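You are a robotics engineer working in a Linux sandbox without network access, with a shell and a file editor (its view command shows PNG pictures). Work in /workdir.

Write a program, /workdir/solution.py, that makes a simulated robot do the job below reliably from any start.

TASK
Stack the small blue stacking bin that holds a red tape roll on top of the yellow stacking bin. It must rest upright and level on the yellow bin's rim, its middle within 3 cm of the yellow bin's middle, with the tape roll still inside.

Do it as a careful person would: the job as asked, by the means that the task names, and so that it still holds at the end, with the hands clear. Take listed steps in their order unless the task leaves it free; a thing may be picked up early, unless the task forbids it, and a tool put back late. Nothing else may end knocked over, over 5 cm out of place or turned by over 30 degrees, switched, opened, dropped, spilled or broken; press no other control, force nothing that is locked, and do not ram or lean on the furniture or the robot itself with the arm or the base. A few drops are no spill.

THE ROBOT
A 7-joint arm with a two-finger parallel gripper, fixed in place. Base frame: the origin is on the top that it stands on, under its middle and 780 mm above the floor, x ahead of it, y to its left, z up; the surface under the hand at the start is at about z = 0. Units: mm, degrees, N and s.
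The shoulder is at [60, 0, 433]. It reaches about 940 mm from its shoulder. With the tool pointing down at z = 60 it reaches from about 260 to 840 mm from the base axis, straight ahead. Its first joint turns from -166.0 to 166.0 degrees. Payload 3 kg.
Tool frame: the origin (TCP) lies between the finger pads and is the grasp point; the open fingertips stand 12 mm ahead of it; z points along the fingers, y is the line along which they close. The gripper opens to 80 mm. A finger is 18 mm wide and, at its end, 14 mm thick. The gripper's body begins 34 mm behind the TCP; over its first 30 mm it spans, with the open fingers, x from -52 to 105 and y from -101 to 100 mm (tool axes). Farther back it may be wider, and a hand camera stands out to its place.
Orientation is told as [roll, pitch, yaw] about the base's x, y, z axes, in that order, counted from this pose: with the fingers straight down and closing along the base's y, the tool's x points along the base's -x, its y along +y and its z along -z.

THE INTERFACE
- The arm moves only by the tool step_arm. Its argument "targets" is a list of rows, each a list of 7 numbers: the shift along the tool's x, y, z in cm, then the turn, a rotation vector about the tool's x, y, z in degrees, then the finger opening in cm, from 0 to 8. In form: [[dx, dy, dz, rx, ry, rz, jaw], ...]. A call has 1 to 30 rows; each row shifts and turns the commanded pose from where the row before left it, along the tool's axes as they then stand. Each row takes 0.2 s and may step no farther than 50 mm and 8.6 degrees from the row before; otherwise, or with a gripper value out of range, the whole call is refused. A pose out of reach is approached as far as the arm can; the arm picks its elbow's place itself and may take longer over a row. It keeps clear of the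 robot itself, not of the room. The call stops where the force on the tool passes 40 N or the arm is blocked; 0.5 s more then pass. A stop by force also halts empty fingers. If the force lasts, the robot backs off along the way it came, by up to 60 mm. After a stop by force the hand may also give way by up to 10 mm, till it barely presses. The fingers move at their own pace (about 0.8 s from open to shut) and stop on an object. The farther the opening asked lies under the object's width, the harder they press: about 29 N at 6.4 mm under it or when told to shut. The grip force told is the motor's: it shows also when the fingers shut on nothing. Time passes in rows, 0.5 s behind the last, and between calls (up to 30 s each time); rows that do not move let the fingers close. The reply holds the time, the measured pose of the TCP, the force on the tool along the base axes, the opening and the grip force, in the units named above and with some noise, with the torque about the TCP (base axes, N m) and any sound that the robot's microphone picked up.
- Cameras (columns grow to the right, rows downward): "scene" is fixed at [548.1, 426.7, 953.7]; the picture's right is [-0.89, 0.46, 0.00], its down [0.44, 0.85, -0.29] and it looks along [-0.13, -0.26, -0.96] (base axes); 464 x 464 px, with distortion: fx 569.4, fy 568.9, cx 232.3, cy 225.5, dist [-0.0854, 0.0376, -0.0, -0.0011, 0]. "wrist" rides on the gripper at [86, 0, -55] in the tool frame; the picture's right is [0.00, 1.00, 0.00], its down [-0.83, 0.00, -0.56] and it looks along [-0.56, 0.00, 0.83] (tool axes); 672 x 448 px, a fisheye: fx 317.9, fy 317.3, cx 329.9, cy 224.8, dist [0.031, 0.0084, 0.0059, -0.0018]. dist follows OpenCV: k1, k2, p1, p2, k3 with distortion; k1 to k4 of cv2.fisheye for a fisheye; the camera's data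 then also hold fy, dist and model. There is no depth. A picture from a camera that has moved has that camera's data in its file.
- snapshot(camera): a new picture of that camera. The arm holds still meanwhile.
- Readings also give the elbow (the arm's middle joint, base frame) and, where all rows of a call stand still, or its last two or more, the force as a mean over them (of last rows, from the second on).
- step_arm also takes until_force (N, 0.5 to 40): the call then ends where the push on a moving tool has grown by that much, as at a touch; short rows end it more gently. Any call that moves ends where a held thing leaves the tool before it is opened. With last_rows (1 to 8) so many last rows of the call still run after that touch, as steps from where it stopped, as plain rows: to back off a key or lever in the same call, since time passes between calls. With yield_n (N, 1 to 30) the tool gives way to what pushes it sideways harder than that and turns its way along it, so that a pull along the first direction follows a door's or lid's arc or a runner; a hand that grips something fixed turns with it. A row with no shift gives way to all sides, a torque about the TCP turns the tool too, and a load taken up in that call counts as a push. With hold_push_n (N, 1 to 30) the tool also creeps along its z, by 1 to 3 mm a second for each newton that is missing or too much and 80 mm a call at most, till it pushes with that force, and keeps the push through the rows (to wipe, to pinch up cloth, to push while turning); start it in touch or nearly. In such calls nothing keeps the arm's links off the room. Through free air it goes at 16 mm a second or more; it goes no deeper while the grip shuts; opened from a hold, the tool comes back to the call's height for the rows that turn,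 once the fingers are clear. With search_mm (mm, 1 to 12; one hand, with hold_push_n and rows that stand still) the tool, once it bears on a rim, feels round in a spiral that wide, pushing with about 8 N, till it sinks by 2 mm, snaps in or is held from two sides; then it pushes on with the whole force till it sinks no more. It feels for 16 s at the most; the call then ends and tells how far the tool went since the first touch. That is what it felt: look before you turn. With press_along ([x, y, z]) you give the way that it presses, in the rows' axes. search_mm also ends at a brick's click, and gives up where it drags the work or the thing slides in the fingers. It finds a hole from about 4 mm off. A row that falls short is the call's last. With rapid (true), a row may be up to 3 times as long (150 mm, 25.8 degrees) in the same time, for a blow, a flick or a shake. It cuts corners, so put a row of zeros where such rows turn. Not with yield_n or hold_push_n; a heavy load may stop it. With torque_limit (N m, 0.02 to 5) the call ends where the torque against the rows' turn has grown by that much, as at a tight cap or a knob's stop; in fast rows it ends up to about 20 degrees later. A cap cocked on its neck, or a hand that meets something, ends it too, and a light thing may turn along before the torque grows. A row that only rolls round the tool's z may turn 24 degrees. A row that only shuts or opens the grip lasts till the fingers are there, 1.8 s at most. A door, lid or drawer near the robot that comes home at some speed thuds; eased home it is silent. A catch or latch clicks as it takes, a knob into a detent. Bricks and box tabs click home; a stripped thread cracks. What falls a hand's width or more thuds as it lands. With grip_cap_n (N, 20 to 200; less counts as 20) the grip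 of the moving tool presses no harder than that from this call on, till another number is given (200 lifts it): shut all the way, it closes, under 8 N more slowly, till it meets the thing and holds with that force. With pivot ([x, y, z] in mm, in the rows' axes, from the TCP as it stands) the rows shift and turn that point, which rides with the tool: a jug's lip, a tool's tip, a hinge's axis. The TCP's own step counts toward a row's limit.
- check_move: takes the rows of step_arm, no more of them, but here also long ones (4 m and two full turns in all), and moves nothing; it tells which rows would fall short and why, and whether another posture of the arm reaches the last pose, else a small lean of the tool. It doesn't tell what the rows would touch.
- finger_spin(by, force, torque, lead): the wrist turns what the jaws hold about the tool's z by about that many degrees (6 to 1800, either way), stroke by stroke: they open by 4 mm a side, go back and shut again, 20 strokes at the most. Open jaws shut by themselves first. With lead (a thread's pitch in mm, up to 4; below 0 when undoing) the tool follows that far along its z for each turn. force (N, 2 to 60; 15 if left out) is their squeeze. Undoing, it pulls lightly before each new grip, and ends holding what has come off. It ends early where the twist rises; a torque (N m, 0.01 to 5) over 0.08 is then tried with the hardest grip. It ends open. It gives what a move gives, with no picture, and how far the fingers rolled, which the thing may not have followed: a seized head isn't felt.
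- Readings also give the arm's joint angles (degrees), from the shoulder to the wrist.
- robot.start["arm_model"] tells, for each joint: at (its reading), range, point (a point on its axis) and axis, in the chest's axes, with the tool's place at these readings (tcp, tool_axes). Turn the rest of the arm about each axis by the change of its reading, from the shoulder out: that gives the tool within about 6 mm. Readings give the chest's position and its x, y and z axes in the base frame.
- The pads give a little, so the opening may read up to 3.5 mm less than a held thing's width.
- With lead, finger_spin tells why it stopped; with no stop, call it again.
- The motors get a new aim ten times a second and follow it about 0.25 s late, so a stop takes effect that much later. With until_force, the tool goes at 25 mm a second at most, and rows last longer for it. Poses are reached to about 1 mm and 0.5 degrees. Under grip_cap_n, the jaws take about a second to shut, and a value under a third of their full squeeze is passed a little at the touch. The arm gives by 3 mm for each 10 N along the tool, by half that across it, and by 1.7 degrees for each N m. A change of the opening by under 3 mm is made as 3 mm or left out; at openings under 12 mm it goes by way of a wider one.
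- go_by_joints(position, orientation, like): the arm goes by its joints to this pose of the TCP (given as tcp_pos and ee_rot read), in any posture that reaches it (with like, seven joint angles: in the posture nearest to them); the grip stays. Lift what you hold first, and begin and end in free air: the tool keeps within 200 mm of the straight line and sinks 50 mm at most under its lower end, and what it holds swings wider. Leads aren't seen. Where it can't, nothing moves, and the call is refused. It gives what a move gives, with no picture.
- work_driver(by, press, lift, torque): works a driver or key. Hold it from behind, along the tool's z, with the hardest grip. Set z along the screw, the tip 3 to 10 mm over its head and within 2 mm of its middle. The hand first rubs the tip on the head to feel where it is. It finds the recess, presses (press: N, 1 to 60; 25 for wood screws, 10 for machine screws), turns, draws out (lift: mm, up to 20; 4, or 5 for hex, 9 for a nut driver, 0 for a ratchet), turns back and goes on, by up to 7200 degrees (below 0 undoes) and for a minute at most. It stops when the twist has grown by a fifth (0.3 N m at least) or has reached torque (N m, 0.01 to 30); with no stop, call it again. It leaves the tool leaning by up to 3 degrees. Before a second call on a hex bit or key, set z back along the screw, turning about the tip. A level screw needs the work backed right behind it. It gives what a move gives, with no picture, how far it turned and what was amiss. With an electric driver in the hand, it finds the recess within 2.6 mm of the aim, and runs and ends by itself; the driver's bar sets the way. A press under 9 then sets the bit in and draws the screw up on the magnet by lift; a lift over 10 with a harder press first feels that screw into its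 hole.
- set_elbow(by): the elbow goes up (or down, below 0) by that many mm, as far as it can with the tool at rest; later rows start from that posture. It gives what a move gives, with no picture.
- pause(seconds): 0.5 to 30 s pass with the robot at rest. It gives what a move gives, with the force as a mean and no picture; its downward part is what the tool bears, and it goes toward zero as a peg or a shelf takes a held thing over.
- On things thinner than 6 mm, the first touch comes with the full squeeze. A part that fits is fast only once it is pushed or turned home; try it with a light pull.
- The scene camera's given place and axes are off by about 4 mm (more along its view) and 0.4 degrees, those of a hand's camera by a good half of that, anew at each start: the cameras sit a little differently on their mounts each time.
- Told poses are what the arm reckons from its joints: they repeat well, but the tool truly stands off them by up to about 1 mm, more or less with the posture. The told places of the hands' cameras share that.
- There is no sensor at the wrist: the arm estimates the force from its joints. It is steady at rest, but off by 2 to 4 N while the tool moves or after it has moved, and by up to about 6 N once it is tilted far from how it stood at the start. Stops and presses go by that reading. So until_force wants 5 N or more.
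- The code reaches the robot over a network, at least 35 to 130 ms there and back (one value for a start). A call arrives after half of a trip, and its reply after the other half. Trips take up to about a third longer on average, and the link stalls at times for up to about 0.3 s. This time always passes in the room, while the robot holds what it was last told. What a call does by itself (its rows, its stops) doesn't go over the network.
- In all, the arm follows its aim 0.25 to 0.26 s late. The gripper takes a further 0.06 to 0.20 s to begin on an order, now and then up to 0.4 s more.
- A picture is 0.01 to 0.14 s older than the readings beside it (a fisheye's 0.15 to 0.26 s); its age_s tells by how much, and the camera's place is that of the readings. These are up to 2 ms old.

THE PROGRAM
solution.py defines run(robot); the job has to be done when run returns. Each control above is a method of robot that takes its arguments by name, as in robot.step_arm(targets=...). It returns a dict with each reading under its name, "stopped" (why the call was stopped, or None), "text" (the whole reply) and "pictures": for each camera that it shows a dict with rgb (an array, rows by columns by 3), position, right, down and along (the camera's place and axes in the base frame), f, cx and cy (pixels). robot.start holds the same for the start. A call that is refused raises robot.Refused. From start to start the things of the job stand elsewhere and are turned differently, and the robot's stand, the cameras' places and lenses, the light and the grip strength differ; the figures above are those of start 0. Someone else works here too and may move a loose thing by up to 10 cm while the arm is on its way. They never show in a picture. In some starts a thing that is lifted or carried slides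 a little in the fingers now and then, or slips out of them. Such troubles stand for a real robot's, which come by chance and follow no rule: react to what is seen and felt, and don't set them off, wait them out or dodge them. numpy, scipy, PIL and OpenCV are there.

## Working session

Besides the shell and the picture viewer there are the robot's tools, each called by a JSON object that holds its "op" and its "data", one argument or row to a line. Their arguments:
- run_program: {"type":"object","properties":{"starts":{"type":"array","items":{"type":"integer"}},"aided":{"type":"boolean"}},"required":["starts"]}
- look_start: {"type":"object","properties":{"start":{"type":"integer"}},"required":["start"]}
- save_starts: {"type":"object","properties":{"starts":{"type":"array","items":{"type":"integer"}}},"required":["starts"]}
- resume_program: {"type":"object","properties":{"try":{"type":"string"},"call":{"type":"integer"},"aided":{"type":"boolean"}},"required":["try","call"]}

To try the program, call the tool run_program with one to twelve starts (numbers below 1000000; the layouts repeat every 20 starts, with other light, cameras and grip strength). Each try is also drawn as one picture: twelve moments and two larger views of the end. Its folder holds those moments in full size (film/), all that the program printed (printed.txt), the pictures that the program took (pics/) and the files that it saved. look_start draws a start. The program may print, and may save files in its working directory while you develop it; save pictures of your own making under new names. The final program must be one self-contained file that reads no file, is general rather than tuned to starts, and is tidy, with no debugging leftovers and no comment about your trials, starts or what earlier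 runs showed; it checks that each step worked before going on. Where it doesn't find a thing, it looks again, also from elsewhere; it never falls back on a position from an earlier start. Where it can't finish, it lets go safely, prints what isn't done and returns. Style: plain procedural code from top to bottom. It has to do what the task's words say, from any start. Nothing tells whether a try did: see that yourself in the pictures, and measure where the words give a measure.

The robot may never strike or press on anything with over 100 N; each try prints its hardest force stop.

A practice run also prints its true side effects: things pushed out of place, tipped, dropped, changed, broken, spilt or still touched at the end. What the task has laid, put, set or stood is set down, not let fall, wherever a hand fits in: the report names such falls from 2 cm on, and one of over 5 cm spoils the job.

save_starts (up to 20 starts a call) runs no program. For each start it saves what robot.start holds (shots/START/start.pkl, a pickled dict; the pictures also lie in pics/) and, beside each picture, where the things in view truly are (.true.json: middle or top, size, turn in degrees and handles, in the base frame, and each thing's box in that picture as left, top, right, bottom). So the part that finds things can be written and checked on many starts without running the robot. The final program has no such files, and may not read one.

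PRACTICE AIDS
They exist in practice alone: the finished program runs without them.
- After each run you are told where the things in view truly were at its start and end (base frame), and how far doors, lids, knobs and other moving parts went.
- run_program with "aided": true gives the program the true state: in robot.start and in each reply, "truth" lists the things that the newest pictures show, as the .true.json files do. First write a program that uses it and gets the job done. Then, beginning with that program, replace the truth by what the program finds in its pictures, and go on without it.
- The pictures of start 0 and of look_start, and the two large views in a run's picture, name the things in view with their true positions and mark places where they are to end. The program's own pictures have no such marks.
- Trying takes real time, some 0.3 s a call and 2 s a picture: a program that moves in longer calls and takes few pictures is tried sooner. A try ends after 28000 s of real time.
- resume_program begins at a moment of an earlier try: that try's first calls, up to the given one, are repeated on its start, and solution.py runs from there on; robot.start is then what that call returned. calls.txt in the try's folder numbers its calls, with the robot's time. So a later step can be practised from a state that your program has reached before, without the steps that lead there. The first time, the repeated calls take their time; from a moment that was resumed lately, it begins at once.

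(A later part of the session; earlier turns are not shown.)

```bash
cd /workdir && cat main.py
```

```text
"""Stacks the blue bin that holds the red tape roll on the yellow bin.

The bins are found by fitting their shape to their coloured outlines. The blue one is pinched by a side wall
under its rim, carried over the yellow one and lowered until it bears; then the stack is checked from the side.
Lengths are in mm and angles in degrees. A pose is a 4 x 4 matrix in the base frame.
A bin's frame: origin under its middle, x across, y from the low front to the back, z up.
The hand's frame: origin at the TCP, y along the jaws, z up the fingers, the camera towards -x.
"""
import itertools

import cv2
import numpy as np
from scipy.ndimage import map_coordinates
from scipy.spatial.transform import Rotation

HALF_SIZE = {"blue": (70, 110), "yellow": (68, 120)}
HEIGHT = 75.0  # of both bins
WALL = 65.0  # from the blue bin's middle to a side wall
GRIP_HEIGHT = 52.0  # the pads lie under the rim, which catches on them if the wall slips
CLEARANCE = 95.0  # over the yellow rim: enough even for a bin that swings down in the fingers
CARRY_LEVEL = HEIGHT + CLEARANCE + GRIP_HEIGHT
TRAVEL_LEVEL = 370.0  # the empty hand passes over everything on the table
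OPEN, SHUT = 40.0, 0.0
ATTEMPTS = 5

# What a fit may change: shifts along the bin's x, y, z (0 to 2) and turns about them (3 to 5).
ACROSS, FLAT, LEVEL, LOOSE = [0, 5], [0, 1, 5], [0, 1, 2, 5], [0, 1, 2, 3, 4, 5]
CELLS = np.stack(np.meshgrid(np.arange(-400.0, 1100, 10), np.arange(-700.0, 1100, 10), 20.0), -1)[:, :, 0]


# Geometry

def pose(position=(0, 0, 0), yaw=0.0, roll=0.0, pitch=0.0):
    T = np.eye(4)
    T[:3, :3] = Rotation.from_euler("xyz", [roll, pitch, yaw], degrees=True).as_matrix()
    T[:3, 3] = position
    return T


def hand_pose(state):
    roll, pitch, yaw = state["ee_rot"]
    return pose(state["tcp_pos"], yaw, roll, pitch)


def apply(T, points):
    return np.asarray(points, float) @ T[:3, :3].T + T[:3, 3]


def raised(T, by):
    return pose([0, 0, by]) @ T


def at_level(T, z):
    return raised(T, z - T[2, 3])


def wrap(angle):
    return (angle + 180) % 360 - 180


def yaw_of(T):
    return np.degrees(np.arctan2(T[1, 0] - T[0, 1], T[0, 0] + T[1, 1]))


def tilt_of(T):
    return np.degrees(np.arccos(np.clip(T[2, 2], -1, 1)))


def bearing(T):
    return np.degrees(np.arctan2(T[1, 3], T[0, 3]))


def reach(T):
    return np.hypot(T[0, 3], T[1, 3])


def middle(T):
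    return apply(T, [0, 0, HEIGHT / 2])


def apart(A, B):
    """How far two poses of a bin differ; a degree counts as 2 mm."""
    turn = Rotation.from_matrix(A[:3, :3].T @ B[:3, :3]).magnitude()
    return np.linalg.norm(middle(A) - middle(B)) + 2 * np.degrees(turn)


def gaps(T, points, low, high):
    """Seen from above, how far each point lies outside (+) or inside (-) a box in the frame T."""
    local = (points[:, :2] - T[:2, 3]) @ pose(yaw=yaw_of(T))[:2, :2]
    out = np.maximum(low - local, local - high)
    return np.linalg.norm(np.maximum(out, 0), axis=1) + np.minimum(out.max(1), 0)


def corners(colour):
    """The corners of a bin's convex hull."""
    w, l = HALF_SIZE[colour]
    side = [(w, l, HEIGHT), (w, 34 - l, HEIGHT), (w - 3, -l, 40), (w - 3, 18 - l, 0), (w - 3, l, 0)]
    return np.array([(s * x, y, z) for s in (-1, 1) for x, y, z in side], float)


# Pictures

def project(pic, points):
    d = np.asarray(points, float) - pic["position"]
    x, y, z = d @ pic["right"], d @ pic["down"], d @ pic["along"]
    k = pic["dist"]
    if pic["model"] == "fisheye":
        r = np.maximum(np.hypot(x, y), 1e-9)
        a = np.minimum(np.arctan2(r, z), 1.6)
        scale = a * np.polyval([k[3], k[2], k[1], k[0], 1], a * a) / r
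        u, v = x * scale, y * scale
    else:
        x, y = x / np.maximum(z, 1), y / np.maximum(z, 1)
        r2 = np.minimum(x * x + y * y, 1.0)
        scale = np.polyval([k[4], k[1], k[0], 1], r2)
        u = x * scale + 2 * k[2] * x * y + k[3] * (r2 + 2 * x * x)
        v = y * scale + 2 * k[3] * x * y + k[2] * (r2 + 2 * y * y)
    return np.stack([pic["f"] * u + pic["cx"], pic["fy"] * v + pic["cy"]], -1)


def rays(pic, pixels):
    K = np.array([[pic["f"], 0, pic["cx"]], [0, pic["fy"], pic["cy"]], [0, 0, 1]])
    undistort = cv2.fisheye.undistortPoints if pic["model"] == "fisheye" else cv2.undistortPoints
    pixels = np.ascontiguousarray(pixels, float).reshape(-1, 1, 2)
    n = undistort(pixels, K, np.asarray(pic["dist"], float)).reshape(-1, 2)
    d = n[:, :1] * pic["right"] + n[:, 1:] * pic["down"] + pic["along"]
    return d / np.linalg.norm(d, axis=1, keepdims=True)


def at_height(origin, directions, z):
    return origin + directions * ((z - origin[2]) / np.minimum(directions[..., 2:], -1e-3))


def sample(image, pixels):
    return map_coordinates(image.astype(np.float32), [pixels[..., 1], pixels[..., 0]], order=1, mode="nearest")


def morph(mask, operation, size):
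    return cv2.morphologyEx(mask.astype(np.uint8), operation, np.ones((size, size), np.uint8))


def in_view(pic, pixels, margin=4):
    h, w = pic["rgb"].shape[:2]
    u, v = pixels[..., 0], pixels[..., 1]
    inside = (u > margin) & (u < w - 1 - margin) & (v > margin) & (v < h - 1 - margin)
    if pic["model"] == "fisheye":
        inside &= np.hypot(u - pic["cx"], v - pic["cy"]) < 1.05 * pic["f"]
    return inside


def gripper_mask(pic, state):
    """The pixels of a wrist picture that the fingers and the gripper's body cover, with a margin."""
    half = state["grip_width"] / 2
    finger = ((-4, -12), (16, -12), (42, 22), (42, 45), (-4, 45))
    parts = [[(x, side * (half + y), z) for x in (-9, 13) for y, z in finger] for side in (-1, 1)]
    parts += [[(x, y + dy, 31) for x in (-22, 300) for dy in (0, 20)] for y in range(-110, 110, 20)]
    mask = np.zeros(pic["rgb"].shape[:2], np.uint8)
    for part in parts:
        pixels = project(pic, apply(hand_pose(state), part)).astype(np.int32)
        cv2.fillConvexPoly(mask, cv2.convexHull(pixels), 1)
    return mask


def prepare(pic, state, camera):
    """The picture with its colour cast taken out and with a mask for each colour of the job."""
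    image = cv2.GaussianBlur(pic["rgb"].astype(np.float32), (0, 0), 0.7)
    some = image.reshape(-1, 3)[::7]
    high, low = some.max(1), some.min(1)
    grey = some[(high > 40) & (high < 245) & (high - low < 0.28 * high)]
    if len(grey) > 500:
        image /= np.median(grey / grey.mean(1, keepdims=True), 0)
    hue, sat, val = cv2.split(cv2.cvtColor(image / 255, cv2.COLOR_RGB2HSV))
    masks = {"blue": (hue > 195) & (hue < 245) & (sat > 0.4) & (val > 0.05),
             "yellow": (hue > 25) & (hue < 70) & (sat > 0.5) & (val > 0.12),
             "red": ((hue > 325) | (hue < 12)) & (sat > 0.45) & (val > 0.06)}
    pic = {**pic, "image": image, **{name: morph(mask, cv2.MORPH_OPEN, 2) for name, mask in masks.items()}}
    pic["gripper"] = np.zeros_like(pic["red"])
    if camera == "wrist":
        pic["gripper"] = gripper_mask(pic, state)
        pic["position"] = pic["position"] + state["camera_offset"] * hand_pose(state)[:3, 2]
    return pic


def map_table(pic, state):
    """Notes which cells of the table the scene picture shows, and which hold something dark and bulky, like a rack."""
    pixels = project(pic, CELLS)
    seen = in_view(pic, pixels)
    sight = CELLS - pic["position"]
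    sight /= np.linalg.norm(sight, axis=-1, keepdims=True)
    arm = [(0, 0, 100), (60, 0, 433), state["elbow"], *apply(hand_pose(state), [(0, 0, 230), (-25, 0, 60)])]
    for a, b in zip(arm, arm[1:]):
        for point in np.linspace(a, b, 6):
            seen &= np.linalg.norm(np.cross(sight, point - pic["position"]), axis=-1) > 125
    value = pic["image"].max(2)
    dark = (value < 0.42 * np.median(value)) & (morph(pic["blue"] | pic["yellow"], cv2.MORPH_DILATE, 11) == 0)
    dark = morph(seen & (sample(dark, pixels) > 0.5), cv2.MORPH_CLOSE, 5)
    bulky = dark & morph(dark | ~seen, cv2.MORPH_OPEN, 7)
    state["risk"][seen] = bulky[seen] & (np.linalg.norm(CELLS[seen], axis=-1) > 330)


def look(robot, state, camera):
    pic = prepare(robot.snapshot(camera=camera)["pictures"][camera], state, camera)
    if camera == "scene":
        map_table(pic, state)
    return pic


# Finding the bins

def patches(pic, colour):
    """Patches of a bin's colour: each with its place, its area, its red share and the rays to its sharp outline."""
    r, g, b = cv2.split(pic["image"])
    strength = b - r if colour == "blue" else (r + g) / 2 - b
    mask = morph(pic["blue"] | pic["red"] if colour == "blue" else pic["yellow"], cv2.MORPH_CLOSE, 3)
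    found = []
    for contour in cv2.findContours(mask, cv2.RETR_EXTERNAL, cv2.CHAIN_APPROX_NONE)[0]:
        if cv2.contourArea(contour) < 150:
            continue
        points = contour[:, 0].astype(float)
        flat = at_height(pic["position"], rays(pic, points), 55)[:, :2]
        moments = cv2.moments(flat.astype(np.float32))
        if moments["m00"] < 200 or np.ptp(flat, axis=0).max() > 3000:
            continue
        place = np.array([moments["m10"], moments["m01"]]) / moments["m00"]
        red = pic["red"][cv2.drawContours(np.zeros_like(mask), [contour], 0, 1, cv2.FILLED) > 0].mean()
        tangent = np.roll(points, -3, 0) - np.roll(points, 3, 0)
        outward = np.c_[-tangent[:, 1], tangent[:, 0]] / np.maximum(np.hypot(*tangent.T), 1e-6)[:, None]
        offsets = np.arange(-3.5, 3.1, 0.5)
        profile = sample(strength, points[:, None] + offsets[:, None] * outward[:, None])
        fall = np.maximum(-np.diff(profile, axis=1), 0)
        weight = fall ** 3 + 1e-9
        edge = points + (weight @ (offsets[1:] - 0.25) / weight.sum(1))[:, None] * outward
        sharp = in_view(pic, edge) & (fall.max(1) > 0.06 * np.abs(profile[:, 0]) + 1)
        sharp &= sample(pic["gripper"], edge) < 0.3
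        if colour == "yellow":  # where it borders on the blue bin or on its own deep shade, the bin goes on
            sharp &= (sample(pic["blue"], edge + 4 * outward) < 0.3) & (sample(r, edge + 3 * outward) > 32)
        if sharp.sum() > 10 and red < 0.5 and np.hypot(*place) < 1100:
            found.append({"place": place, "area": moments["m00"], "red": red, "rays": rays(pic, edge[sharp][::3])})
    return found


def outline(pic, colour, near):
    """The place of a bin's largest patch and the rays to the bin's outline, or None.

    With no pose to look near, the yellow bin is told by its size, the blue one by its size and by the roll in it."""
    found = patches(pic, colour)
    if near is None:
        likely = [p for p in found if 8000 < p["area"] < 70000 and (colour == "yellow" or p["red"] > 0.01)]
    else:
        likely = [p for p in found if np.linalg.norm(p["place"] - near[:2, 3]) < 230]
    if not likely:
        return None
    place = max(likely, key=lambda p: p["area"])["place"]
    return place, np.vstack([p["rays"] for p in found if np.linalg.norm(p["place"] - place) < 200])


def outline_error(pic, T, hull, directions):
    """How far each ray passes outside (+) or inside (-) the hull: in pixels, from close by in about mm."""
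    v = apply(T, hull) - pic["position"]
    first, second = np.triu_indices(len(hull), 1)
    normals = np.cross(v[first], v[second])
    normals /= np.maximum(np.linalg.norm(normals, axis=1, keepdims=True), 1e-9)
    normals = np.vstack([normals, -normals])
    normals = normals[(normals @ v.T).max(1) < 1e-6]
    unit = min(pic["f"], 0.9 * np.linalg.norm(apply(T, [0, 0, HEIGHT]) - pic["position"]))
    return (directions @ normals.T).max(1, initial=-1) * unit


def nudged(T, change):
    """A bin's pose shifted (mm) and turned about its middle (rotation vector, 1 = 0.01 rad), in its own axes."""
    step = np.eye(4)
    step[:3, :3] = Rotation.from_rotvec(change[3:] / 100).as_matrix()
    step[:3, 3] = change[:3] + [0, 0, HEIGHT / 2] - middle(step)
    return T @ step


def fit_outline(pic, T, hull, directions, free):
    """Moves a bin until its hull fits the outline. Outline inside the hull counts little: the bin may be hidden there."""
    for scale in np.repeat([30, 15, 8, 4, 2, 1.5], 3):
        error = outline_error(pic, T, hull, directions)
        J = np.stack([outline_error(pic, nudged(T, 0.1 * np.eye(6)[k]), hull, directions) - error for k in free], 1) / 0.1
        weight = 1 / (1 + (error / scale) ** 2)
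        weight = np.where(error < 0, weight ** 2, weight)
        H = J.T @ (J * weight[:, None])
        change = np.zeros(6)
        change[free] = -np.linalg.solve(H + 0.05 * np.eye(len(free)), J.T @ (weight * error))
        T = nudged(T, change * min(1, 40 / (np.abs(change).max() + 1e-9)))
    error = outline_error(pic, T, hull, directions)
    cost = np.mean(np.where(error < 0, 1 - 1 / (1 + (error / 2) ** 2), np.log1p((error / 2) ** 2)))
    matched, outside = np.mean(np.abs(error) < 2.5), np.mean(error > 4)
    pinned = np.linalg.eigvalsh(H)[0] > 0.25
    return {"pose": T, "cost": cost if pinned else cost + 0.2,
            "fair": pinned and matched > 0.5 and outside < 0.25, "sure": pinned and matched > 0.8 and outside < 0.03}


def locate(pic, colour, near=None, free=FLAT):
    """The best fit of a bin to the picture, or None. Fits from many seeds are tried unless the one from near is sure."""
    seen = outline(pic, colour, near)
    if seen is None:
        return None
    place, directions = seen
    hull = corners(colour)
    levels = (0, HEIGHT) if colour == "blue" else (0,)
    seeds = [pose([*place, z], yaw) for z in levels for yaw in range(0, 360, 45)]
    if near is None:
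        return min((fit_outline(pic, seed, hull, directions, free) for seed in seeds), key=lambda fit: fit["cost"])
    fit = fit_outline(pic, near, hull, directions, free)
    if fit["sure"] and apart(fit["pose"], near) < 30:
        return fit
    seeds += [near @ pose([x, y, 0]) for x, y in ((60, 0), (-60, 0), (0, 70), (0, -70))]
    fits = [fit] + [fit_outline(pic, seed, hull, directions, free) for seed in seeds]
    return min(fits, key=lambda fit: fit["cost"] + apart(fit["pose"], near) / 4000)


def measure(pic, colour, near, free=FLAT):
    """A bin's pose if the picture pins it down, else None."""
    fit = locate(pic, colour, near, free)
    return fit["pose"] if fit and fit["fair"] else None


def measure_blue(pic, near):
    """The blue bin's pose at any height; it counts as tilted only where that fits clearly better."""
    level = locate(pic, "blue", pose(near[:3, 3], yaw_of(near)), LEVEL)
    if level is None:
        return None
    loose = locate(pic, "blue", level["pose"], LOOSE)
    tilted = tilt_of(loose["pose"]) > 4 and loose["cost"] < 0.6 * level["cost"]
    fit = loose if tilted else level
    return fit["pose"] if fit["fair"] else None


def roll_in(pic, blue):
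    """Where on the blue bin's floor the red roll lies, or None if it doesn't show in it."""
    pixels = np.argwhere(pic["red"])[:, ::-1]
    if len(pixels) < 40:
        return None
    points = at_height(apply(np.linalg.inv(blue), pic["position"]), rays(pic, pixels) @ blue[:3, :3], 20)
    points = points[(np.abs(points[:, :2]) < HALF_SIZE["blue"]).all(1)]
    return np.percentile(points[:, :2], [3, 97], axis=0).mean(0) if len(points) >= 40 else None


def strayed(pic, yellow):
    """Whether yellow shows well outside the place where the yellow bin was measured."""
    seen = outline(pic, "yellow", yellow)
    return seen is not None and np.sum(outline_error(pic, yellow, corners("yellow"), seen[1]) > 15) > 10


# Moving

def wrist_turn(T):
    """The hand's yaw against the arm's plane, counted from the middle of the last joint's range."""
    return wrap(yaw_of(T) - bearing(T) - 45)


def path(start, goal, step=40.0, turn=7.0, pivot=(0, 0, 0)):
    """Hand poses from start to goal: the pivot goes straight but keeps off the base, the wrist turns within its range."""
    yaw = wrist_turn(goal) - wrist_turn(start) + wrap(bearing(goal) - bearing(start))
    lean = Rotation.from_matrix(start[:3, :3].T @ pose(yaw=-yaw)[:3, :3] @ goal[:3, :3]).as_rotvec()
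    angle = abs(yaw) + np.degrees(np.linalg.norm(lean))
    a, b = apply(start, pivot), apply(goal, pivot)
    line = np.linspace(a, b, 41)
    radius = np.maximum(np.hypot(line[:, 0], line[:, 1]), 1)
    line[:, :2] *= np.maximum(1, min(380, radius[0], radius[-1]) / radius)[:, None]
    way = np.r_[0, np.cumsum(np.linalg.norm(np.diff(line, axis=0), axis=1))]
    length = way[-1] + np.radians(angle) * np.linalg.norm(pivot)
    poses = []
    for s in np.linspace(0, 1, 1 + int(np.ceil(max(length / step, angle / turn, 1)))):
        T = pose(yaw=s * yaw)
        T[:3, :3] = T[:3, :3] @ start[:3, :3] @ Rotation.from_rotvec(s * lean).as_matrix()
        T[:3, 3] = [np.interp(s * way[-1], way, line[:, k]) for k in range(3)] - T[:3, :3] @ pivot
        poses.append(T)
    return poses


def move(robot, state, goal, jaw, step=40.0, turn=7.0, pivot=(0, 0, 0), **guard):
    """Moves the hand to the goal and tells whether it got there."""
    to_tool = np.array([-1, 1, -1])
    poses = path(hand_pose(state), goal, step, turn, pivot)
    rows = []
    for a, b in zip(poses, poses[1:]):
        change = np.linalg.inv(a) @ b
        rotation = Rotation.from_matrix(change[:3, :3]).as_rotvec(degrees=True)
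        rows.append(np.r_[to_tool * change[:3, 3] / 10, to_tool * rotation, jaw / 10].tolist())
    for first in range(0, len(rows), 30):
        state.update(robot.step_arm(targets=rows[first:first + 30], **guard))
        if state["stopped"]:
            return False
    return apart(hand_pose(state), goal) < 15


def set_jaws(robot, state, jaw):
    state.update(robot.step_arm(targets=[[0, 0, 0, 0, 0, 0, jaw / 10]]))


def require(condition, trouble):
    if not condition:
        raise RuntimeError(trouble)


def travel(robot, state, goal):
    """Takes the open hand up, across and down to the goal, and tells whether it got there."""
    for T in (at_level(hand_pose(state), TRAVEL_LEVEL), at_level(goal, TRAVEL_LEVEL), goal):
        if apart(hand_pose(state), T) > 10 and not move(robot, state, T, OPEN):
            require(not state["stopped"], "the hand met something on its way")
    return apart(hand_pose(state), goal) < 15


def lookouts(state, place, distance):
    """Hand poses high up on the robot's side of a place, with the wrist camera facing it; the nearest come first."""
    poses = []
    for swing in (-60, 0, 60):
        T = pose([*place[:2], TRAVEL_LEVEL], bearing(pose(place)) + swing) @ pose([-distance, 0, 0])
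        T[:2, 3] *= np.clip(reach(T), 380, 750) / reach(T)
        if -60 < bearing(T) < 100:
            poses.append(T)
    hand = hand_pose(state)
    return sorted(poses, key=lambda T: len(path(hand, T)))


def pinching(state):
    """Whether the jaws are shut on something as thin as the bin's wall."""
    return 2 < state["grip_width"] < 8


def bin_middle(grip):
    """The middle of the held bin in the hand's frame, at the height of the TCP."""
    return np.linalg.inv(grip)[:3, 3] * [1, 1, 0]


def carry(robot, state, goal, grip):
    """Moves the held bin, shuts the jaws again if they have given way, and checks that they still hold the wall."""
    arrived = move(robot, state, goal, SHUT, step=25, turn=6, pivot=bin_middle(grip))
    for _ in range(3):
        if state["grip_width"] >= 8:
            set_jaws(robot, state, SHUT)
    require(pinching(state), "the blue bin slipped from the grip")
    require(arrived, "the blue bin could not be carried all the way")


def lower(robot, state, rest):
    """Lowers the held bin and tells whether it bears on something before the hand is well under its resting pose."""
    move(robot, state, raised(rest, 14), SHUT, step=5, until_force=8)
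    move(robot, state, raised(rest, -8), SHUT, step=1.5, until_force=6)
    return bool(state["stopped"])


def release(robot, state):
    """Opens the jaws and draws the fingers off along themselves."""
    set_jaws(robot, state, OPEN)
    state["taken_at"] = None
    if state["tcp_pos"][2] < CARRY_LEVEL:
        move(robot, state, hand_pose(state) @ pose([0, 0, 70]), OPEN, step=20)


def let_go(robot, state):
    """Frees the hand after a trouble: a bin that it still holds is first set down where it was taken."""
    if state["taken_at"] is not None and state["grip_width"] > 2:
        for T in (hand_pose(state), state["taken_at"]):
            move(robot, state, at_level(T, max(CARRY_LEVEL, T[2, 3])), SHUT, step=25, turn=6)
        lower(robot, state, at_level(hand_pose(state), GRIP_HEIGHT))
    release(robot, state)


# Planning

def side_grips():
    """The hand's poses in the blue bin's frame: on either side wall, with the camera towards either end."""
    return [pose([side * WALL, 0, GRIP_HEIGHT], yaw) for side in (-1, 1) for yaw in (-90, 90)]


def resting_pose(yellow, flip, grip):
    """The hand's pose when the blue bin stands on the yellow one."""
    return yellow @ pose([0, 0, HEIGHT], flip) @ grip


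def peek_pose(rest, grip):
    """Above the resting pose, shifted and leaning so that the wrist camera sees the yellow bin past the held one."""
    inward = np.sign(bin_middle(grip)[1])
    return raised(rest, CLEARANCE + 10) @ pose([-35, 25 * inward, 0], roll=15 * inward)


def plan(state, blue, yellow, grips):
    """The grip, and the way round to set the bin down, that best keep clear of things and of the arm's limits."""
    nearby = (state["risk"] > 0) & (np.linalg.norm(CELLS - (middle(blue) + middle(yellow)) / 2, axis=-1) < 600)
    cells, risk = CELLS[nearby], state["risk"][nearby]
    blue_size, yellow_size = np.array(HALF_SIZE["blue"]), np.array(HALF_SIZE["yellow"])
    options = []
    for grip, flip in itertools.product(grips, (0, 180)):
        pick, rest = blue @ grip, resting_pose(yellow, flip, grip)
        way = path(pick, peek_pose(rest, grip), 60, 15, bin_middle(grip)) + [rest]
        gap = np.min([gaps(T, cells, (-105, -101), (52, 101)) for T in way]
                     + [gaps(T @ np.linalg.inv(grip), cells, -blue_size, blue_size) for T in way], axis=0)
        cost = 2 * np.max(risk * (70 - gap), initial=0)
        if pick[2, 3] < HEIGHT + 20:
            fingers = apply(pick, [(x, y, 0) for x in (-12, 12) for y in (-55, -30, 30, 55)])
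            cost += 5 * max(0, 12 - gaps(yellow, fingers, -yellow_size, yellow_size).min())
        cost += 3 * (middle(blue)[2] - pick[2, 3])  # of a leaning bin, take the upper wall
        cost += max(0, max(map(reach, way)) - 790) + max(0, 350 - min(map(reach, way))) / 2
        cost += 2 * max(0, max(abs(wrist_turn(T)) for T in way) - 140)
        cost += abs(wrist_turn(rest) - wrist_turn(pick)) / 10 + flip / 9
        options.append((cost, grip, flip))
    return min(options, key=lambda option: option[0])[1:]


# The job

def survey(robot, state):
    """Finds both bins. While the arm hides one or a fit is in doubt, it looks again from elsewhere."""
    scene = robot.start["pictures"]["scene"]
    best = {}
    for lookout in [None] + lookouts(state, at_height(scene["position"], np.array(scene["along"]), 0), 400):
        if lookout is not None:
            travel(robot, state, lookout)
        for camera in ("scene", "wrist"):
            pic = look(robot, state, camera)
            for colour, near in (("blue", None), ("yellow", state["yellow"])):
                fit = locate(pic, colour, near)
                if fit and (colour not in best or fit["cost"] < best[colour]["cost"]):
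                    best[colour] = fit
            if len(best) == 2 and all(fit["sure"] for fit in best.values()):
                break
        else:
            continue
        break
    state["yellow"] = best["yellow"]["pose"] if "yellow" in best and best["yellow"]["fair"] else None
    require("blue" in best, "no blue bin with a red roll in it was found")
    require(state["yellow"] is not None, "the yellow bin was not found")
    return best["blue"]["pose"]


def approach(robot, state, blue):
    """Measures the blue bin from above. Gives its pose, the roll's place in it, the grip and the way round to set it down."""
    for _ in range(4):
        grip, flip = plan(state, blue, state["yellow"], side_grips())
        above = pose(middle(blue) + [0, 0, 165], yaw_of(blue @ grip)) @ pose([-35, 0, 0])
        require(travel(robot, state, above), "the blue bin is out of reach")
        pic = look(robot, state, "wrist")
        expected, blue = blue, measure_blue(pic, blue)
        require(blue is not None, "the blue bin is not where it was seen")
        require(tilt_of(blue) < 45, "the blue bin has tipped over")
        roll = roll_in(pic, blue)
        require(roll is not None, "the tape roll is not in the blue bin")
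        for level in (0, HEIGHT):
            if tilt_of(blue) < 1 and abs(blue[2, 3] - level) < 15:  # the bin's known height corrects the camera's
                state["camera_offset"] += level - blue[2, 3]
                blue = at_level(blue, level)
        if apart(expected, blue) < 30:
            return blue, roll, grip, flip
    raise RuntimeError("the blue bin was not found twice in the same place")


def pick_up(robot, state, blue, roll, grip):
    """Looks once more from just over the wall, pinches it and lifts the bin. Gives the pose in which the bin stood."""
    require(move(robot, state, blue @ grip @ pose([0, 0, 50]), OPEN), "the hand did not get over the blue bin's wall")
    expected, blue = blue, measure(look(robot, state, "wrist"), "blue", blue, ACROSS)
    require(blue is not None and apart(expected, blue) < 25, "the blue bin has moved")
    pick = blue @ grip
    require(move(robot, state, pick, OPEN, step=10, until_force=12), "the fingers did not get round the blue bin's wall")
    set_jaws(robot, state, SHUT)
    require(pinching(state), "the fingers missed the blue bin's wall")
    roll_now = roll_in(look(robot, state, "wrist"), blue)
    require(roll_now is None or np.linalg.norm(roll_now - roll) < 25, "the blue bin is not gripped at its middle")
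    state["taken_at"] = pick
    carry(robot, state, at_level(pick, max(CARRY_LEVEL, pick[2, 3] + CLEARANCE)), grip)
    return blue


def put_on(robot, state, blue, grip, flip):
    """Measures the yellow bin from just above it and sets the blue one on its rim. Gives the blue bin's new pose."""
    lifted = hand_pose(state)
    for _ in range(6):
        expected = state["yellow"]
        carry(robot, state, peek_pose(resting_pose(expected, flip, grip), grip), grip)
        yellow = measure(look(robot, state, "wrist"), "yellow", expected)
        peeked = yellow is not None
        if not peeked:
            carry(robot, state, lifted, grip)
            yellow = measure(look(robot, state, "scene"), "yellow", expected)
            require(yellow is not None, "the yellow bin was lost from sight")
        state["yellow"] = yellow
        if not peeked or apart(expected, yellow) > 30:
            flip = plan(state, blue, yellow, [grip])[1]
            continue
        rest = resting_pose(yellow, flip, grip)
        carry(robot, state, raised(rest, CLEARANCE), grip)
        carry(robot, state, raised(rest, 30), grip)
        in_place = not any(strayed(look(robot, state, camera), yellow) for camera in ("scene", "wrist"))
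        if in_place and lower(robot, state, rest):
            release(robot, state)
            return rest @ np.linalg.inv(grip)
        carry(robot, state, raised(rest, CLEARANCE), grip)
    raise RuntimeError("the blue bin could not be lined up with the yellow one")


def inspect(robot, state, expected):
    """Checks the stack from the side; a fault counts only if no view shows the stack to be right."""
    fault = "the stack could not be seen"
    for lookout in lookouts(state, middle(expected), 130):
        travel(robot, state, lookout)
        pic = look(robot, state, "wrist")
        blue, yellow = measure_blue(pic, expected), measure(pic, "yellow", state["yellow"])
        if blue is None or yellow is None:
            continue
        offset = np.linalg.norm(middle(blue)[:2] - middle(yellow)[:2])
        if tilt_of(blue) > 4 or abs(blue[2, 3] - HEIGHT) > 12:
            fault = "the blue bin does not rest level on the yellow bin's rim"
        elif offset > 24:
            fault = f"the blue bin stands {offset:.0f} mm off the yellow bin's middle"
        elif roll_in(pic, blue) is None:
            fault = "the tape roll is not in the blue bin"
        else:
            return offset
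    raise RuntimeError(fault)


def run(robot):
    state = dict(robot.start, camera_offset=0.0, yellow=None, taken_at=None)
    state["risk"] = np.full(CELLS.shape[:2], 0.07)  # a cell not yet seen counts a little, an obstacle counts 1
    for attempt in range(1, ATTEMPTS + 1):
        try:
            blue = survey(robot, state)
            blue, roll, grip, flip = approach(robot, state, blue)
            blue = pick_up(robot, state, blue, roll, grip)
            blue = put_on(robot, state, blue, grip, flip)
            offset = inspect(robot, state, blue)
            print(f"Done: the blue bin rests level on the yellow one, {offset:.0f} mm off its middle, with the roll inside.")
            return
        except (RuntimeError, robot.Refused) as trouble:
            print(f"Attempt {attempt}: {trouble}.")
            let_go(robot, state)
    print("Not done: the blue bin with its tape roll was not seen to rest level on the yellow bin.")
```

```bash
cd /workdir && cat shim.py inj.py mk.py summ.py; tail -5 solution.py
```

```text
import pickle as _pk, builtins as _bi
_OUT=open('dev.txt','w')
def _p(*a): _bi.print(*a,file=_OUT,flush=True)
def print(*a): _bi.print(*a); _p('>>',*a)
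_LOG=[]; _TRUE={}
def _f(v): return '['+' '.join(f'{x:.0f}' for x in v)+']'
_locate=locate
def locate(pic,colour,near=None,free=FLAT):
    import sys
    fit=_locate(pic,colour,near,free)
    fr=sys._getframe(1)
    while fr.f_code.co_name in('measure','measure_blue'): fr=fr.f_back
    tag=f"{fr.f_code.co_name} {pic['model'][:4]} {len(free)} {colour}"
    if fit is None: _p('   FIT',tag,'NONE'); return fit
    T=fit['pose']; s=f"   FIT {tag} {_f(middle(T))} yaw {yaw_of(T):.1f} tilt {tilt_of(T):.1f} c{fit['cost']:.2f} {'sure' if fit['sure'] else 'fair' if fit['fair'] else 'POOR'}"
    t=_TRUE.get(colour)
    if t:
        e=pose(yaw=t['yaw'])[:3,:3].T@(middle(T)-t['centre']); s+=f" ERR {e[0]:.1f} {e[1]:.1f} {e[2]:.1f} {wrap(yaw_of(T)-t['yaw']):.1f} {tilt_of(T)-t['tilt']:.1f}"
    _p(s); return fit
_plan=plan
def plan(*a):
    g,f=_plan(*a); _p('   plan',g[0,3],round(yaw_of(g)),f); return g,f
_roll_in=roll_in
def roll_in(*a):
    r=_roll_in(*a); _p('   roll',r if r is None else _f(r)); return r
_strayed=strayed
def strayed(pic,y):
    s=outline(pic,'yellow',y); r=_strayed(pic,y)
    if s is not None: _p('   stray',pic['model'][:4],r,np.sort(outline_error(pic,y,corners('yellow'),s[1]))[::-1][[0,min(10,len(s[1])-1)]].round())
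    return r
class _Spy:
    def __init__(s,r): s.r=r; s.start=r.start; s.Refused=r.Refused; s.n=0; s.last=r.start; s.note(r.start,'start',{})
    def note(s,o,name,kw):
        if 'tcp_pos' in o: s.last=o
        line=f"#{s.n} {name[:4]} "+(kw.get('camera') or '')
        if 'tcp_pos' in o: line+=f"n{len(kw.get('targets',[]))} t{o['time']:.1f} {_f(o['tcp_pos'])} {_f(o['ee_rot'])} w{o['grip_width']:.1f} g{o['grasp_force']:.0f} F{_f(o['contact_force'])} q{_f(o['joint angles'])}"
        for t in o.get('truth',[]):
            k={'parts bin':'blue','kit bin':'yellow','tape roll':'tape'}.get(t['name'])
            if k=='tape' and 'blue' in _TRUE and np.linalg.norm(np.subtract(t['centre'],_TRUE['blue']['centre']))>220: k=None
            if k:
                if k not in _TRUE or any(_TRUE[k][a]!=t[a] for a in('centre','yaw','tilt')): line+=f" |{k} {_f(t['centre'])} y{t['yaw']:.0f} t{t['tilt']}"
                _TRUE[k]=t
        if o.get('stopped'): line+=' STOP '+o['stopped'][:70]
        if 'sound' in o.get('text',''): line+=' '+[l for l in o['text'].split('\n') if 'sound' in l][0]
        _p(line)
        if o.get('pictures'): _LOG.append({'n':s.n,'pictures':o['pictures'],'truth':dict(_TRUE),'state':{k:v for k,v in s.last.items() if k not in('pictures','truth')}})
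    def __getattr__(s,name):
        def call(**kw):
            o=getattr(s.r,name)(**kw); s.n+=1; s.note(o,name,kw); return o
        return call
_run=run
def run(robot):
    try: _run(_Spy(robot))
    finally: _pk.dump(_LOG,open('log.pkl','wb'))


_run2=run; _I={'done':False}
def _off(lo,hi,turn):
    a=_I['rng'].uniform(0,360); d=_I['rng'].uniform(lo,hi); T=pose([d*np.cos(np.radians(a)),d*np.sin(np.radians(a)),0],_I['rng'].uniform(-turn,turn)); _p('>> inject',_I['kind'],_f(T[:2,3]),round(yaw_of(T))); _I['done']=True; return T
def _due(*k): return _I['kind'] in k and not _I['done']
_survey=survey
def survey(*a):
    b=_survey(*a); return b@_off(70,100,25) if _due('b1') else b
_approach=approach
def approach(*a):
    b,*r=_approach(*a)
    if _due('b2'): b=b@_off(40,100,15)
    if _due('b3'): b=b@pose([0,50,0]); _I['done']=True; _p('>> inject b3')
    return (b,*r)
_put_on=put_on
def put_on(robot,state,*a):
    _I['put']=True
    if _due('y1'): state['yellow']=state['yellow']@_off(60,100,20)
    if _due('y2'): state['yellow']=state['yellow']@pose([90*np.sign(a[1][0,3])*(1 if a[2]==0 else -1),20,0],10); _I['done']=True; _p('>> inject y2')
    return _put_on(robot,state,*a)
_rest=resting_pose
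def resting_pose(y,f,g):
    import sys
    fr=sys._getframe(1)
    if fr.f_code.co_name=='put_on' and y is fr.f_locals.get('yellow'):
        if _due('mis'): d=_I['rng'].choice([-1,1])*_I['rng'].uniform(22,35); _p('>> inject mis',round(d)); _I['done']=True; y=y@pose([d,0,0])
        if _due('long'): _p('>> inject long'); _I['done']=True; y=y@pose([0,40,0])
        if _due('late'): _I['late']=_off(40,90,5); y=y@_I['late']
    return _rest(y,f,g)
_strayed2=strayed
def strayed(pic,y):
    r=_strayed2(pic,y@_I.get('late',np.eye(4)))
    if r or pic['model']=='fisheye': _I.pop('late',None)
    return r
class _Drop:
    def __init__(s,r): s.r=r
    def __getattr__(s,n): return getattr(s.r,n)
    def step_arm(s,targets,**k):
        if _I.get('put') and _due('drop','swing'):
            _I['done']=True; n=len(targets); i=int(_I['rng'].uniform(0,.9)*n); _p('>> inject',_I['kind'],i,n)
            pre=[[0]*6+[1.4]]*4 if _I['kind']=='swing' else []
            s.r.step_arm(targets=targets[:i+1]); s.r.step_arm(targets=pre+[[0]*6+[3.0]]*2)
            targets=targets[i+1:] or [[0]*7]
        return s.r.step_arm(targets=targets,**k)
def run(robot):
    key=int(abs(robot.start['tcp_pos'][0])*10); _I['rng']=np.random.default_rng(key); _I['kind']=KINDS[key%len(KINDS)] if isinstance(KINDS,list) else KINDS[min(KINDS,key=lambda k:np.linalg.norm(np.subtract(k,robot.start['tcp_pos'])))]
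    _run2(_Drop(robot))
import sys,pickle
K={}
for a in sys.argv[1:]:
    s,k=a.split(':'); K[tuple(round(v) for v in pickle.load(open(f'shots/{s}/start.pkl','rb'))['tcp_pos'])]=k
assert len(K)==len(sys.argv)-1
open('solution.py','w').write(open('main.py').read()+open('shim.py').read()+open('inj.py').read()+f'KINDS={K}\n')
import sys,glob,re
for d in sorted(glob.glob(f'runs/{sys.argv[1]}_start*'),key=lambda d:int(d.split('start')[1])):
    t=open(d+'/dev.txt').read().split('\n'); print('==',d[5:])
    for l in t:
        if l.startswith('>>') and 'Done' in l: print('  ',l[:70].replace('the blue bin rests level on the yellow one',''))
        elif l.startswith('>>') or ('STOP' in l and 'changed by' not in l) or 'sound' in l: print('  ',l[:200])
        elif 'FIT' in l and 'survey' not in l:
            m=re.search(r'ERR (.*)',l); e=[abs(float(x)) for x in m.group(1).split()] if m else [99]*5
            if 'sure' not in l or 'put_on' in l or e[0]>5 or e[1]>9 or e[2]>7 or min(e[3],180-e[3])>1.5 or e[4]>2.5: print(re.sub(r'\[.*?\] yaw \S+ ','',l))
        elif 'stray' in l and (('True' in l) or float(l.split()[-1].strip('[]'))>8): print(l)
        elif re.search(r' w(\S+) g[1-9]',l) and float(re.search(r' w(\S+) g',l).group(1))>5: print('  ',l[:200])
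        return s.r.step_arm(targets=targets,**k)
def run(robot):
    key=int(abs(robot.start['tcp_pos'][0])*10); _I['rng']=np.random.default_rng(key); _I['kind']=KINDS[key%len(KINDS)] if isinstance(KINDS,list) else KINDS[min(KINDS,key=lambda k:np.linalg.norm(np.subtract(k,robot.start['tcp_pos'])))]
    _run2(_Drop(robot))
KINDS={(194, 359, 282): 'b1', (470, -122, 329): 'b2', (460, 38, 296): 'b3', (384, 397, 274): 'y1', (436, 14, 326): 'y2', (485, 21, 310): 'late', (276, 424, 300): 'late', (518, 212, 331): 'mis', (450, 333, 324): 'mis', (485, -22, 257): 'long', (467, 309, 298): 'drop', (233, 411, 347): 'swing'}
```

{"op": "run_program", "data": {
  "starts": [40,42,43,44,47,51,52,54,55,56,60,62],
  "aided": true
}}

```text
start 40: the program ran to its end; ended at 39 s after 28 calls; force stops 0; side effects: none; picture: runs/015_start40/film.png
truly, at the start (base frame, mm): parts bin middle [370.0, 219.0, 38.0], turned 0.0 degrees; kit bin middle [616.0, 168.0, 38.0], turned 156.0 degrees; tape roll middle [370.0, 219.0, 14.0], turned 0.0 degrees; tape roll middle [-20.0, 169.0, 10.0], turned 0.0 degrees; copper coil middle [-102.0, 352.0, 8.0], turned 4.0 degrees; copper coil middle [-99.0, 452.0, 8.0], turned 0.0 degrees; copper coil middle [-98.0, 551.0, 8.0], turned -3.0 degrees
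truly, at the end (base frame, mm): parts bin middle [618.0, 169.0, 113.0], turned -24.0 degrees; kit bin middle [616.0, 168.0, 38.0], turned 156.0 degrees; tape roll middle [620.0, 168.0, 89.0], turned -23.0 degrees; field coil middle [591.0, -205.0, 172.0], turned -1.0 degrees; field coil middle [545.0, -204.0, 172.0], turned -1.0 degrees; field coil middle [639.0, -205.0, 171.0], turned 0.0 degrees; field coil middle [686.0, -205.0, 172.0], turned 1.0 degrees; field coil middle [732.0, -205.0, 172.0], turned 0.0 degrees; field coil middle [591.0, -262.0, 172.0], turned -2.0 degrees; field coil middle [545.0, -262.0, 172.0], turned 1.0 degrees; field coil middle [638.0, -262.0, 172.0], turned 1.0 degrees; field coil middle [780.0, -204.0, 171.0], turned 2.0 degrees; field coil middle [686.0, -262.0, 172.0], turned 1.0 degrees
Done: the blue bin rests level on the yellow one, 3 mm off its middle, with the roll inside.

start 42: the program ran to its end; ended at 44 s after 34 calls; force stops 0; side effects: none; picture: runs/015_start42/film.png
truly, at the start (base frame, mm): parts bin middle [445.0, 120.0, 38.0], turned 90.0 degrees; kit bin middle [518.0, 406.0, 38.0], turned 109.0 degrees; tape roll middle [495.0, -270.0, 10.0], turned 90.0 degrees; tape roll middle [445.0, 120.0, 14.0], turned 90.0 degrees; tape roll middle [545.0, -400.0, 10.0], turned 90.0 degrees; copper coil middle [298.0, -352.0, 8.0], turned 94.0 degrees
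truly, at the end (base frame, mm): parts bin middle [519.0, 405.0, 113.0], turned 108.0 degrees; kit bin middle [518.0, 406.0, 38.0], turned 109.0 degrees; tape roll middle [517.0, 411.0, 89.0], turned 109.0 degrees
Attempt 1: the blue bin has moved.
Done: the blue bin rests level on the yellow one, 1 mm off its middle, with the roll inside.

start 43: the program ran to its end; ended at 49 s after 34 calls; force stops 0; side effects: none; picture: runs/015_start43/film.png
truly, at the start (base frame, mm): parts bin middle [541.0, 70.0, 38.0], turned 90.0 degrees; kit bin middle [449.0, 287.0, 38.0], turned 73.0 degrees; tape roll middle [541.0, 70.0, 14.0], turned 90.0 degrees
truly, at the end (base frame, mm): parts bin middle [451.0, 290.0, 113.0], turned 73.0 degrees; kit bin middle [449.0, 287.0, 38.0], turned 73.0 degrees; tape roll middle [451.0, 290.0, 89.0], turned 74.0 degrees
Attempt 1: the blue bin has moved.
Done: the blue bin rests level on the yellow one, 3 mm off its middle, with the roll inside.

start 44: the program ran to its end; ended at 38 s after 28 calls; force stops 0; side effects: none; picture: runs/015_start44/film.png
truly, at the start (base frame, mm): parts bin middle [470.0, 287.0, 38.0], turned 0.0 degrees; kit bin middle [718.0, 211.0, 38.0], turned 7.0 degrees; tape roll middle [470.0, 287.0, 14.0], turned 0.0 degrees; tape roll middle [80.0, 237.0, 10.0], turned 0.0 degrees
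truly, at the end (base frame, mm): parts bin middle [721.0, 213.0, 113.0], turned 7.0 degrees; kit bin middle [718.0, 211.0, 38.0], turned 7.0 degrees; tape roll middle [736.0, 216.0, 89.0], turned 5.0 degrees; field coil middle [691.0, -205.0, 172.0], turned -1.0 degrees; field coil middle [645.0, -204.0, 172.0], turned -1.0 degrees; field coil middle [739.0, -205.0, 171.0], turned 0.0 degrees; field coil middle [786.0, -205.0, 172.0], turned 1.0 degrees; field coil middle [832.0, -205.0, 172.0], turned 0.0 degrees
Done: the blue bin rests level on the yellow one, 3 mm off its middle, with the roll inside.

start 47: the program ran to its end; ended at 41 s after 28 calls; force stops 0; side effects: none; picture: runs/015_start47/film.png
truly, at the start (base frame, mm): parts bin middle [500.0, 235.0, 38.0], turned 90.0 degrees; kit bin middle [306.0, 483.0, 38.0], turned 78.0 degrees; tape roll middle [550.0, -155.0, 10.0], turned 90.0 degrees; tape roll middle [500.0, 235.0, 14.0], turned 90.0 degrees
truly, at the end (base frame, mm): parts bin middle [305.0, 483.0, 113.0], turned 78.0 degrees; kit bin middle [306.0, 483.0, 38.0], turned 78.0 degrees; tape roll middle [304.0, 482.0, 89.0], turned 78.0 degrees
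Done: the blue bin rests level on the yellow one, 2 mm off its middle, with the roll inside.

start 51: the program ran to its end; ended at 38 s after 30 calls; force stops 0; side effects: none; picture: runs/015_start51/film.png
truly, at the start (base frame, mm): parts bin middle [543.0, 120.0, 38.0], turned 90.0 degrees; kit bin middle [434.0, 407.0, 38.0], turned 172.0 degrees; tape roll middle [543.0, 120.0, 14.0], turned 90.0 degrees; tape roll middle [593.0, -270.0, 10.0], turned 90.0 degrees
truly, at the end (base frame, mm): parts bin middle [437.0, 409.0, 113.0], turned 172.0 degrees; kit bin middle [434.0, 407.0, 38.0], turned 172.0 degrees; tape roll middle [433.0, 409.0, 89.0], turned 172.0 degrees
Done: the blue bin rests level on the yellow one, 3 mm off its middle, with the roll inside.

start 52: the program ran to its end; ended at 41 s after 30 calls; force stops 0; side effects: none; picture: runs/015_start52/film.png
truly, at the start (base frame, mm): parts bin middle [470.0, 272.0, 38.0], turned 0.0 degrees; kit bin middle [764.0, 173.0, 38.0], turned -157.0 degrees; tape roll middle [470.0, 272.0, 14.0], turned 0.0 degrees; copper coil middle [1.0, 452.0, 8.0], turned 0.0 degrees; tape roll middle [80.0, 222.0, 10.0], turned 0.0 degrees; copper coil middle [-2.0, 352.0, 8.0], turned 4.0 degrees; copper coil middle [2.0, 551.0, 8.0], turned -3.0 degrees
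truly, at the end (base frame, mm): parts bin middle [767.0, 175.0, 113.0], turned -157.0 degrees; kit bin middle [764.0, 173.0, 38.0], turned -157.0 degrees; tape roll middle [761.0, 173.0, 89.0], turned -156.0 degrees
Done: the blue bin rests level on the yellow one, 4 mm off its middle, with the roll inside.

start 54: the program ran to its end; ended at 106 s after 69 calls; force stops 0; side effects: none; picture: runs/015_start54/film.png
truly, at the start (base frame, mm): parts bin middle [550.0, 59.0, 38.0], turned 90.0 degrees; kit bin middle [600.0, 443.0, 38.0], turned 113.0 degrees; tape roll middle [550.0, 59.0, 14.0], turned 90.0 degrees; field coil middle [854.0, 295.0, 172.0], turned 89.0 degrees; field coil middle [855.0, 342.0, 172.0], turned 89.0 degrees
truly, at the end (base frame, mm): parts bin middle [602.0, 443.0, 113.0], turned 112.0 degrees; kit bin middle [600.0, 444.0, 38.0], turned 113.0 degrees; tape roll middle [594.0, 463.0, 89.0], turned 113.0 degrees
Attempt 1: the blue bin does not rest level on the yellow bin's rim.
Done: the blue bin rests level on the yellow one, 2 mm off its middle, with the roll inside.

start 55: the program crashed; ended at 40 s after 26 calls; force stops 0; side effects: parts bin tipped; tape roll tipped; parts bin is still touched; picture: runs/015_start55/film.png
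truly, at the start (base frame, mm): parts bin middle [465.0, 70.0, 38.0], turned 90.0 degrees; kit bin middle [393.0, 331.0, 38.0], turned -37.0 degrees; tape roll middle [465.0, 70.0, 14.0], turned 90.0 degrees
truly, at the end (base frame, mm): parts bin middle [399.0, 173.0, 312.0], turned 15.0 degrees; kit bin middle [409.0, 317.0, 38.0], turned -36.0 degrees; tape roll middle [404.0, 169.0, 279.0], turned 17.0 degrees
Traceback (most recent call last):
  File "solution.py", line 735, in run
    _run2(_Drop(robot))
    ~~~~~^^^^^^^^^^^^^^
  File "solution.py", line 686, in run
    try: _run(_Spy(robot))
         ~~~~^^^^^^^^^^^^^
  File "solution.py", line 625, in run
    offset = inspect(robot, state, blue)
  File "solution.py", line 601, in inspect
    blue, yellow = measure_blue(pic, expected), measure(pic, "yellow", state["yellow"])
                   ~~~~~~~~~~~~^^^^^^^^^^^^^^^
  File "solution.py", line 327, in measure_blue
    tilted = tilt_of(loose["pose"]) > 4 and loose["cost"] < 0.6 * level["cost"]
                     ~~~~~^^^^^^^^
TypeError: 'NoneType' object is not subscriptable

start 56: the program ran to its end; ended at 70 s after 53 calls; force stops 0; side effects: none; picture: runs/015_start56/film.png
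truly, at the start (base frame, mm): parts bin middle [550.0, 222.0, 38.0], turned 90.0 degrees; kit bin middle [491.0, 505.0, 38.0], turned 117.0 degrees; tape roll middle [600.0, -168.0, 10.0], turned 90.0 degrees; tape roll middle [550.0, 222.0, 14.0], turned 90.0 degrees; tape roll middle [650.0, -298.0, 10.0], turned 90.0 degrees
truly, at the end (base frame, mm): parts bin middle [492.0, 508.0, 113.0], turned 117.0 degrees; kit bin middle [491.0, 505.0, 38.0], turned 117.0 degrees; tape roll middle [482.0, 527.0, 89.0], turned 118.0 degrees; field coil middle [855.0, 389.0, 171.0], turned 90.0 degrees; field coil middle [855.0, 341.0, 172.0], turned 89.0 degrees; field coil middle [855.0, 436.0, 172.0], turned 91.0 degrees
Attempt 1: the blue bin stands 41 mm off the yellow bin's middle.
Done: the blue bin rests level on the yellow one, 2 mm off its middle, with the roll inside.

start 60: the program ran to its end; ended at 33 s after 26 calls; force stops 0; side effects: none; picture: runs/015_start60/film.png
truly, at the start (base frame, mm): parts bin middle [370.0, 219.0, 38.0], turned 0.0 degrees; kit bin middle [616.0, 168.0, 38.0], turned 156.0 degrees; tape roll middle [370.0, 219.0, 14.0], turned 0.0 degrees
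truly, at the end (base frame, mm): parts bin middle [621.0, 166.0, 113.0], turned -24.0 degrees; kit bin middle [616.0, 168.0, 38.0], turned 156.0 degrees; tape roll middle [621.0, 167.0, 89.0], turned -26.0 degrees; field coil middle [591.0, -205.0, 172.0], turned -1.0 degrees; field coil middle [545.0, -204.0, 172.0], turned -1.0 degrees; field coil middle [639.0, -205.0, 171.0], turned 0.0 degrees; field coil middle [686.0, -205.0, 172.0], turned 1.0 degrees; field coil middle [732.0, -205.0, 172.0], turned 0.0 degrees; field coil middle [591.0, -262.0, 172.0], turned -2.0 degrees; field coil middle [545.0, -262.0, 172.0], turned 1.0 degrees; field coil middle [638.0, -262.0, 172.0], turned 1.0 degrees; field coil middle [780.0, -204.0, 171.0], turned 2.0 degrees; field coil middle [686.0, -262.0, 172.0], turned 1.0 degrees; field coil middle [732.0, -262.0, 172.0], turned -1.0 degrees
Done: the blue bin rests level on the yellow one, 6 mm off its middle, with the roll inside.

start 62: the program ran to its end; ended at 34 s after 26 calls; force stops 0; side effects: none; picture: runs/015_start62/film.png
truly, at the start (base frame, mm): parts bin middle [445.0, 120.0, 38.0], turned 90.0 degrees; kit bin middle [518.0, 406.0, 38.0], turned 109.0 degrees
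truly, at the end (base frame, mm): parts bin middle [518.0, 405.0, 113.0], turned 109.0 degrees; kit bin middle [518.0, 406.0, 38.0], turned 109.0 degrees; tape roll middle [475.0, 416.0, 89.0], turned 94.0 degrees
Done: the blue bin rests level on the yellow one, 1 mm off its middle, with the roll inside.
```

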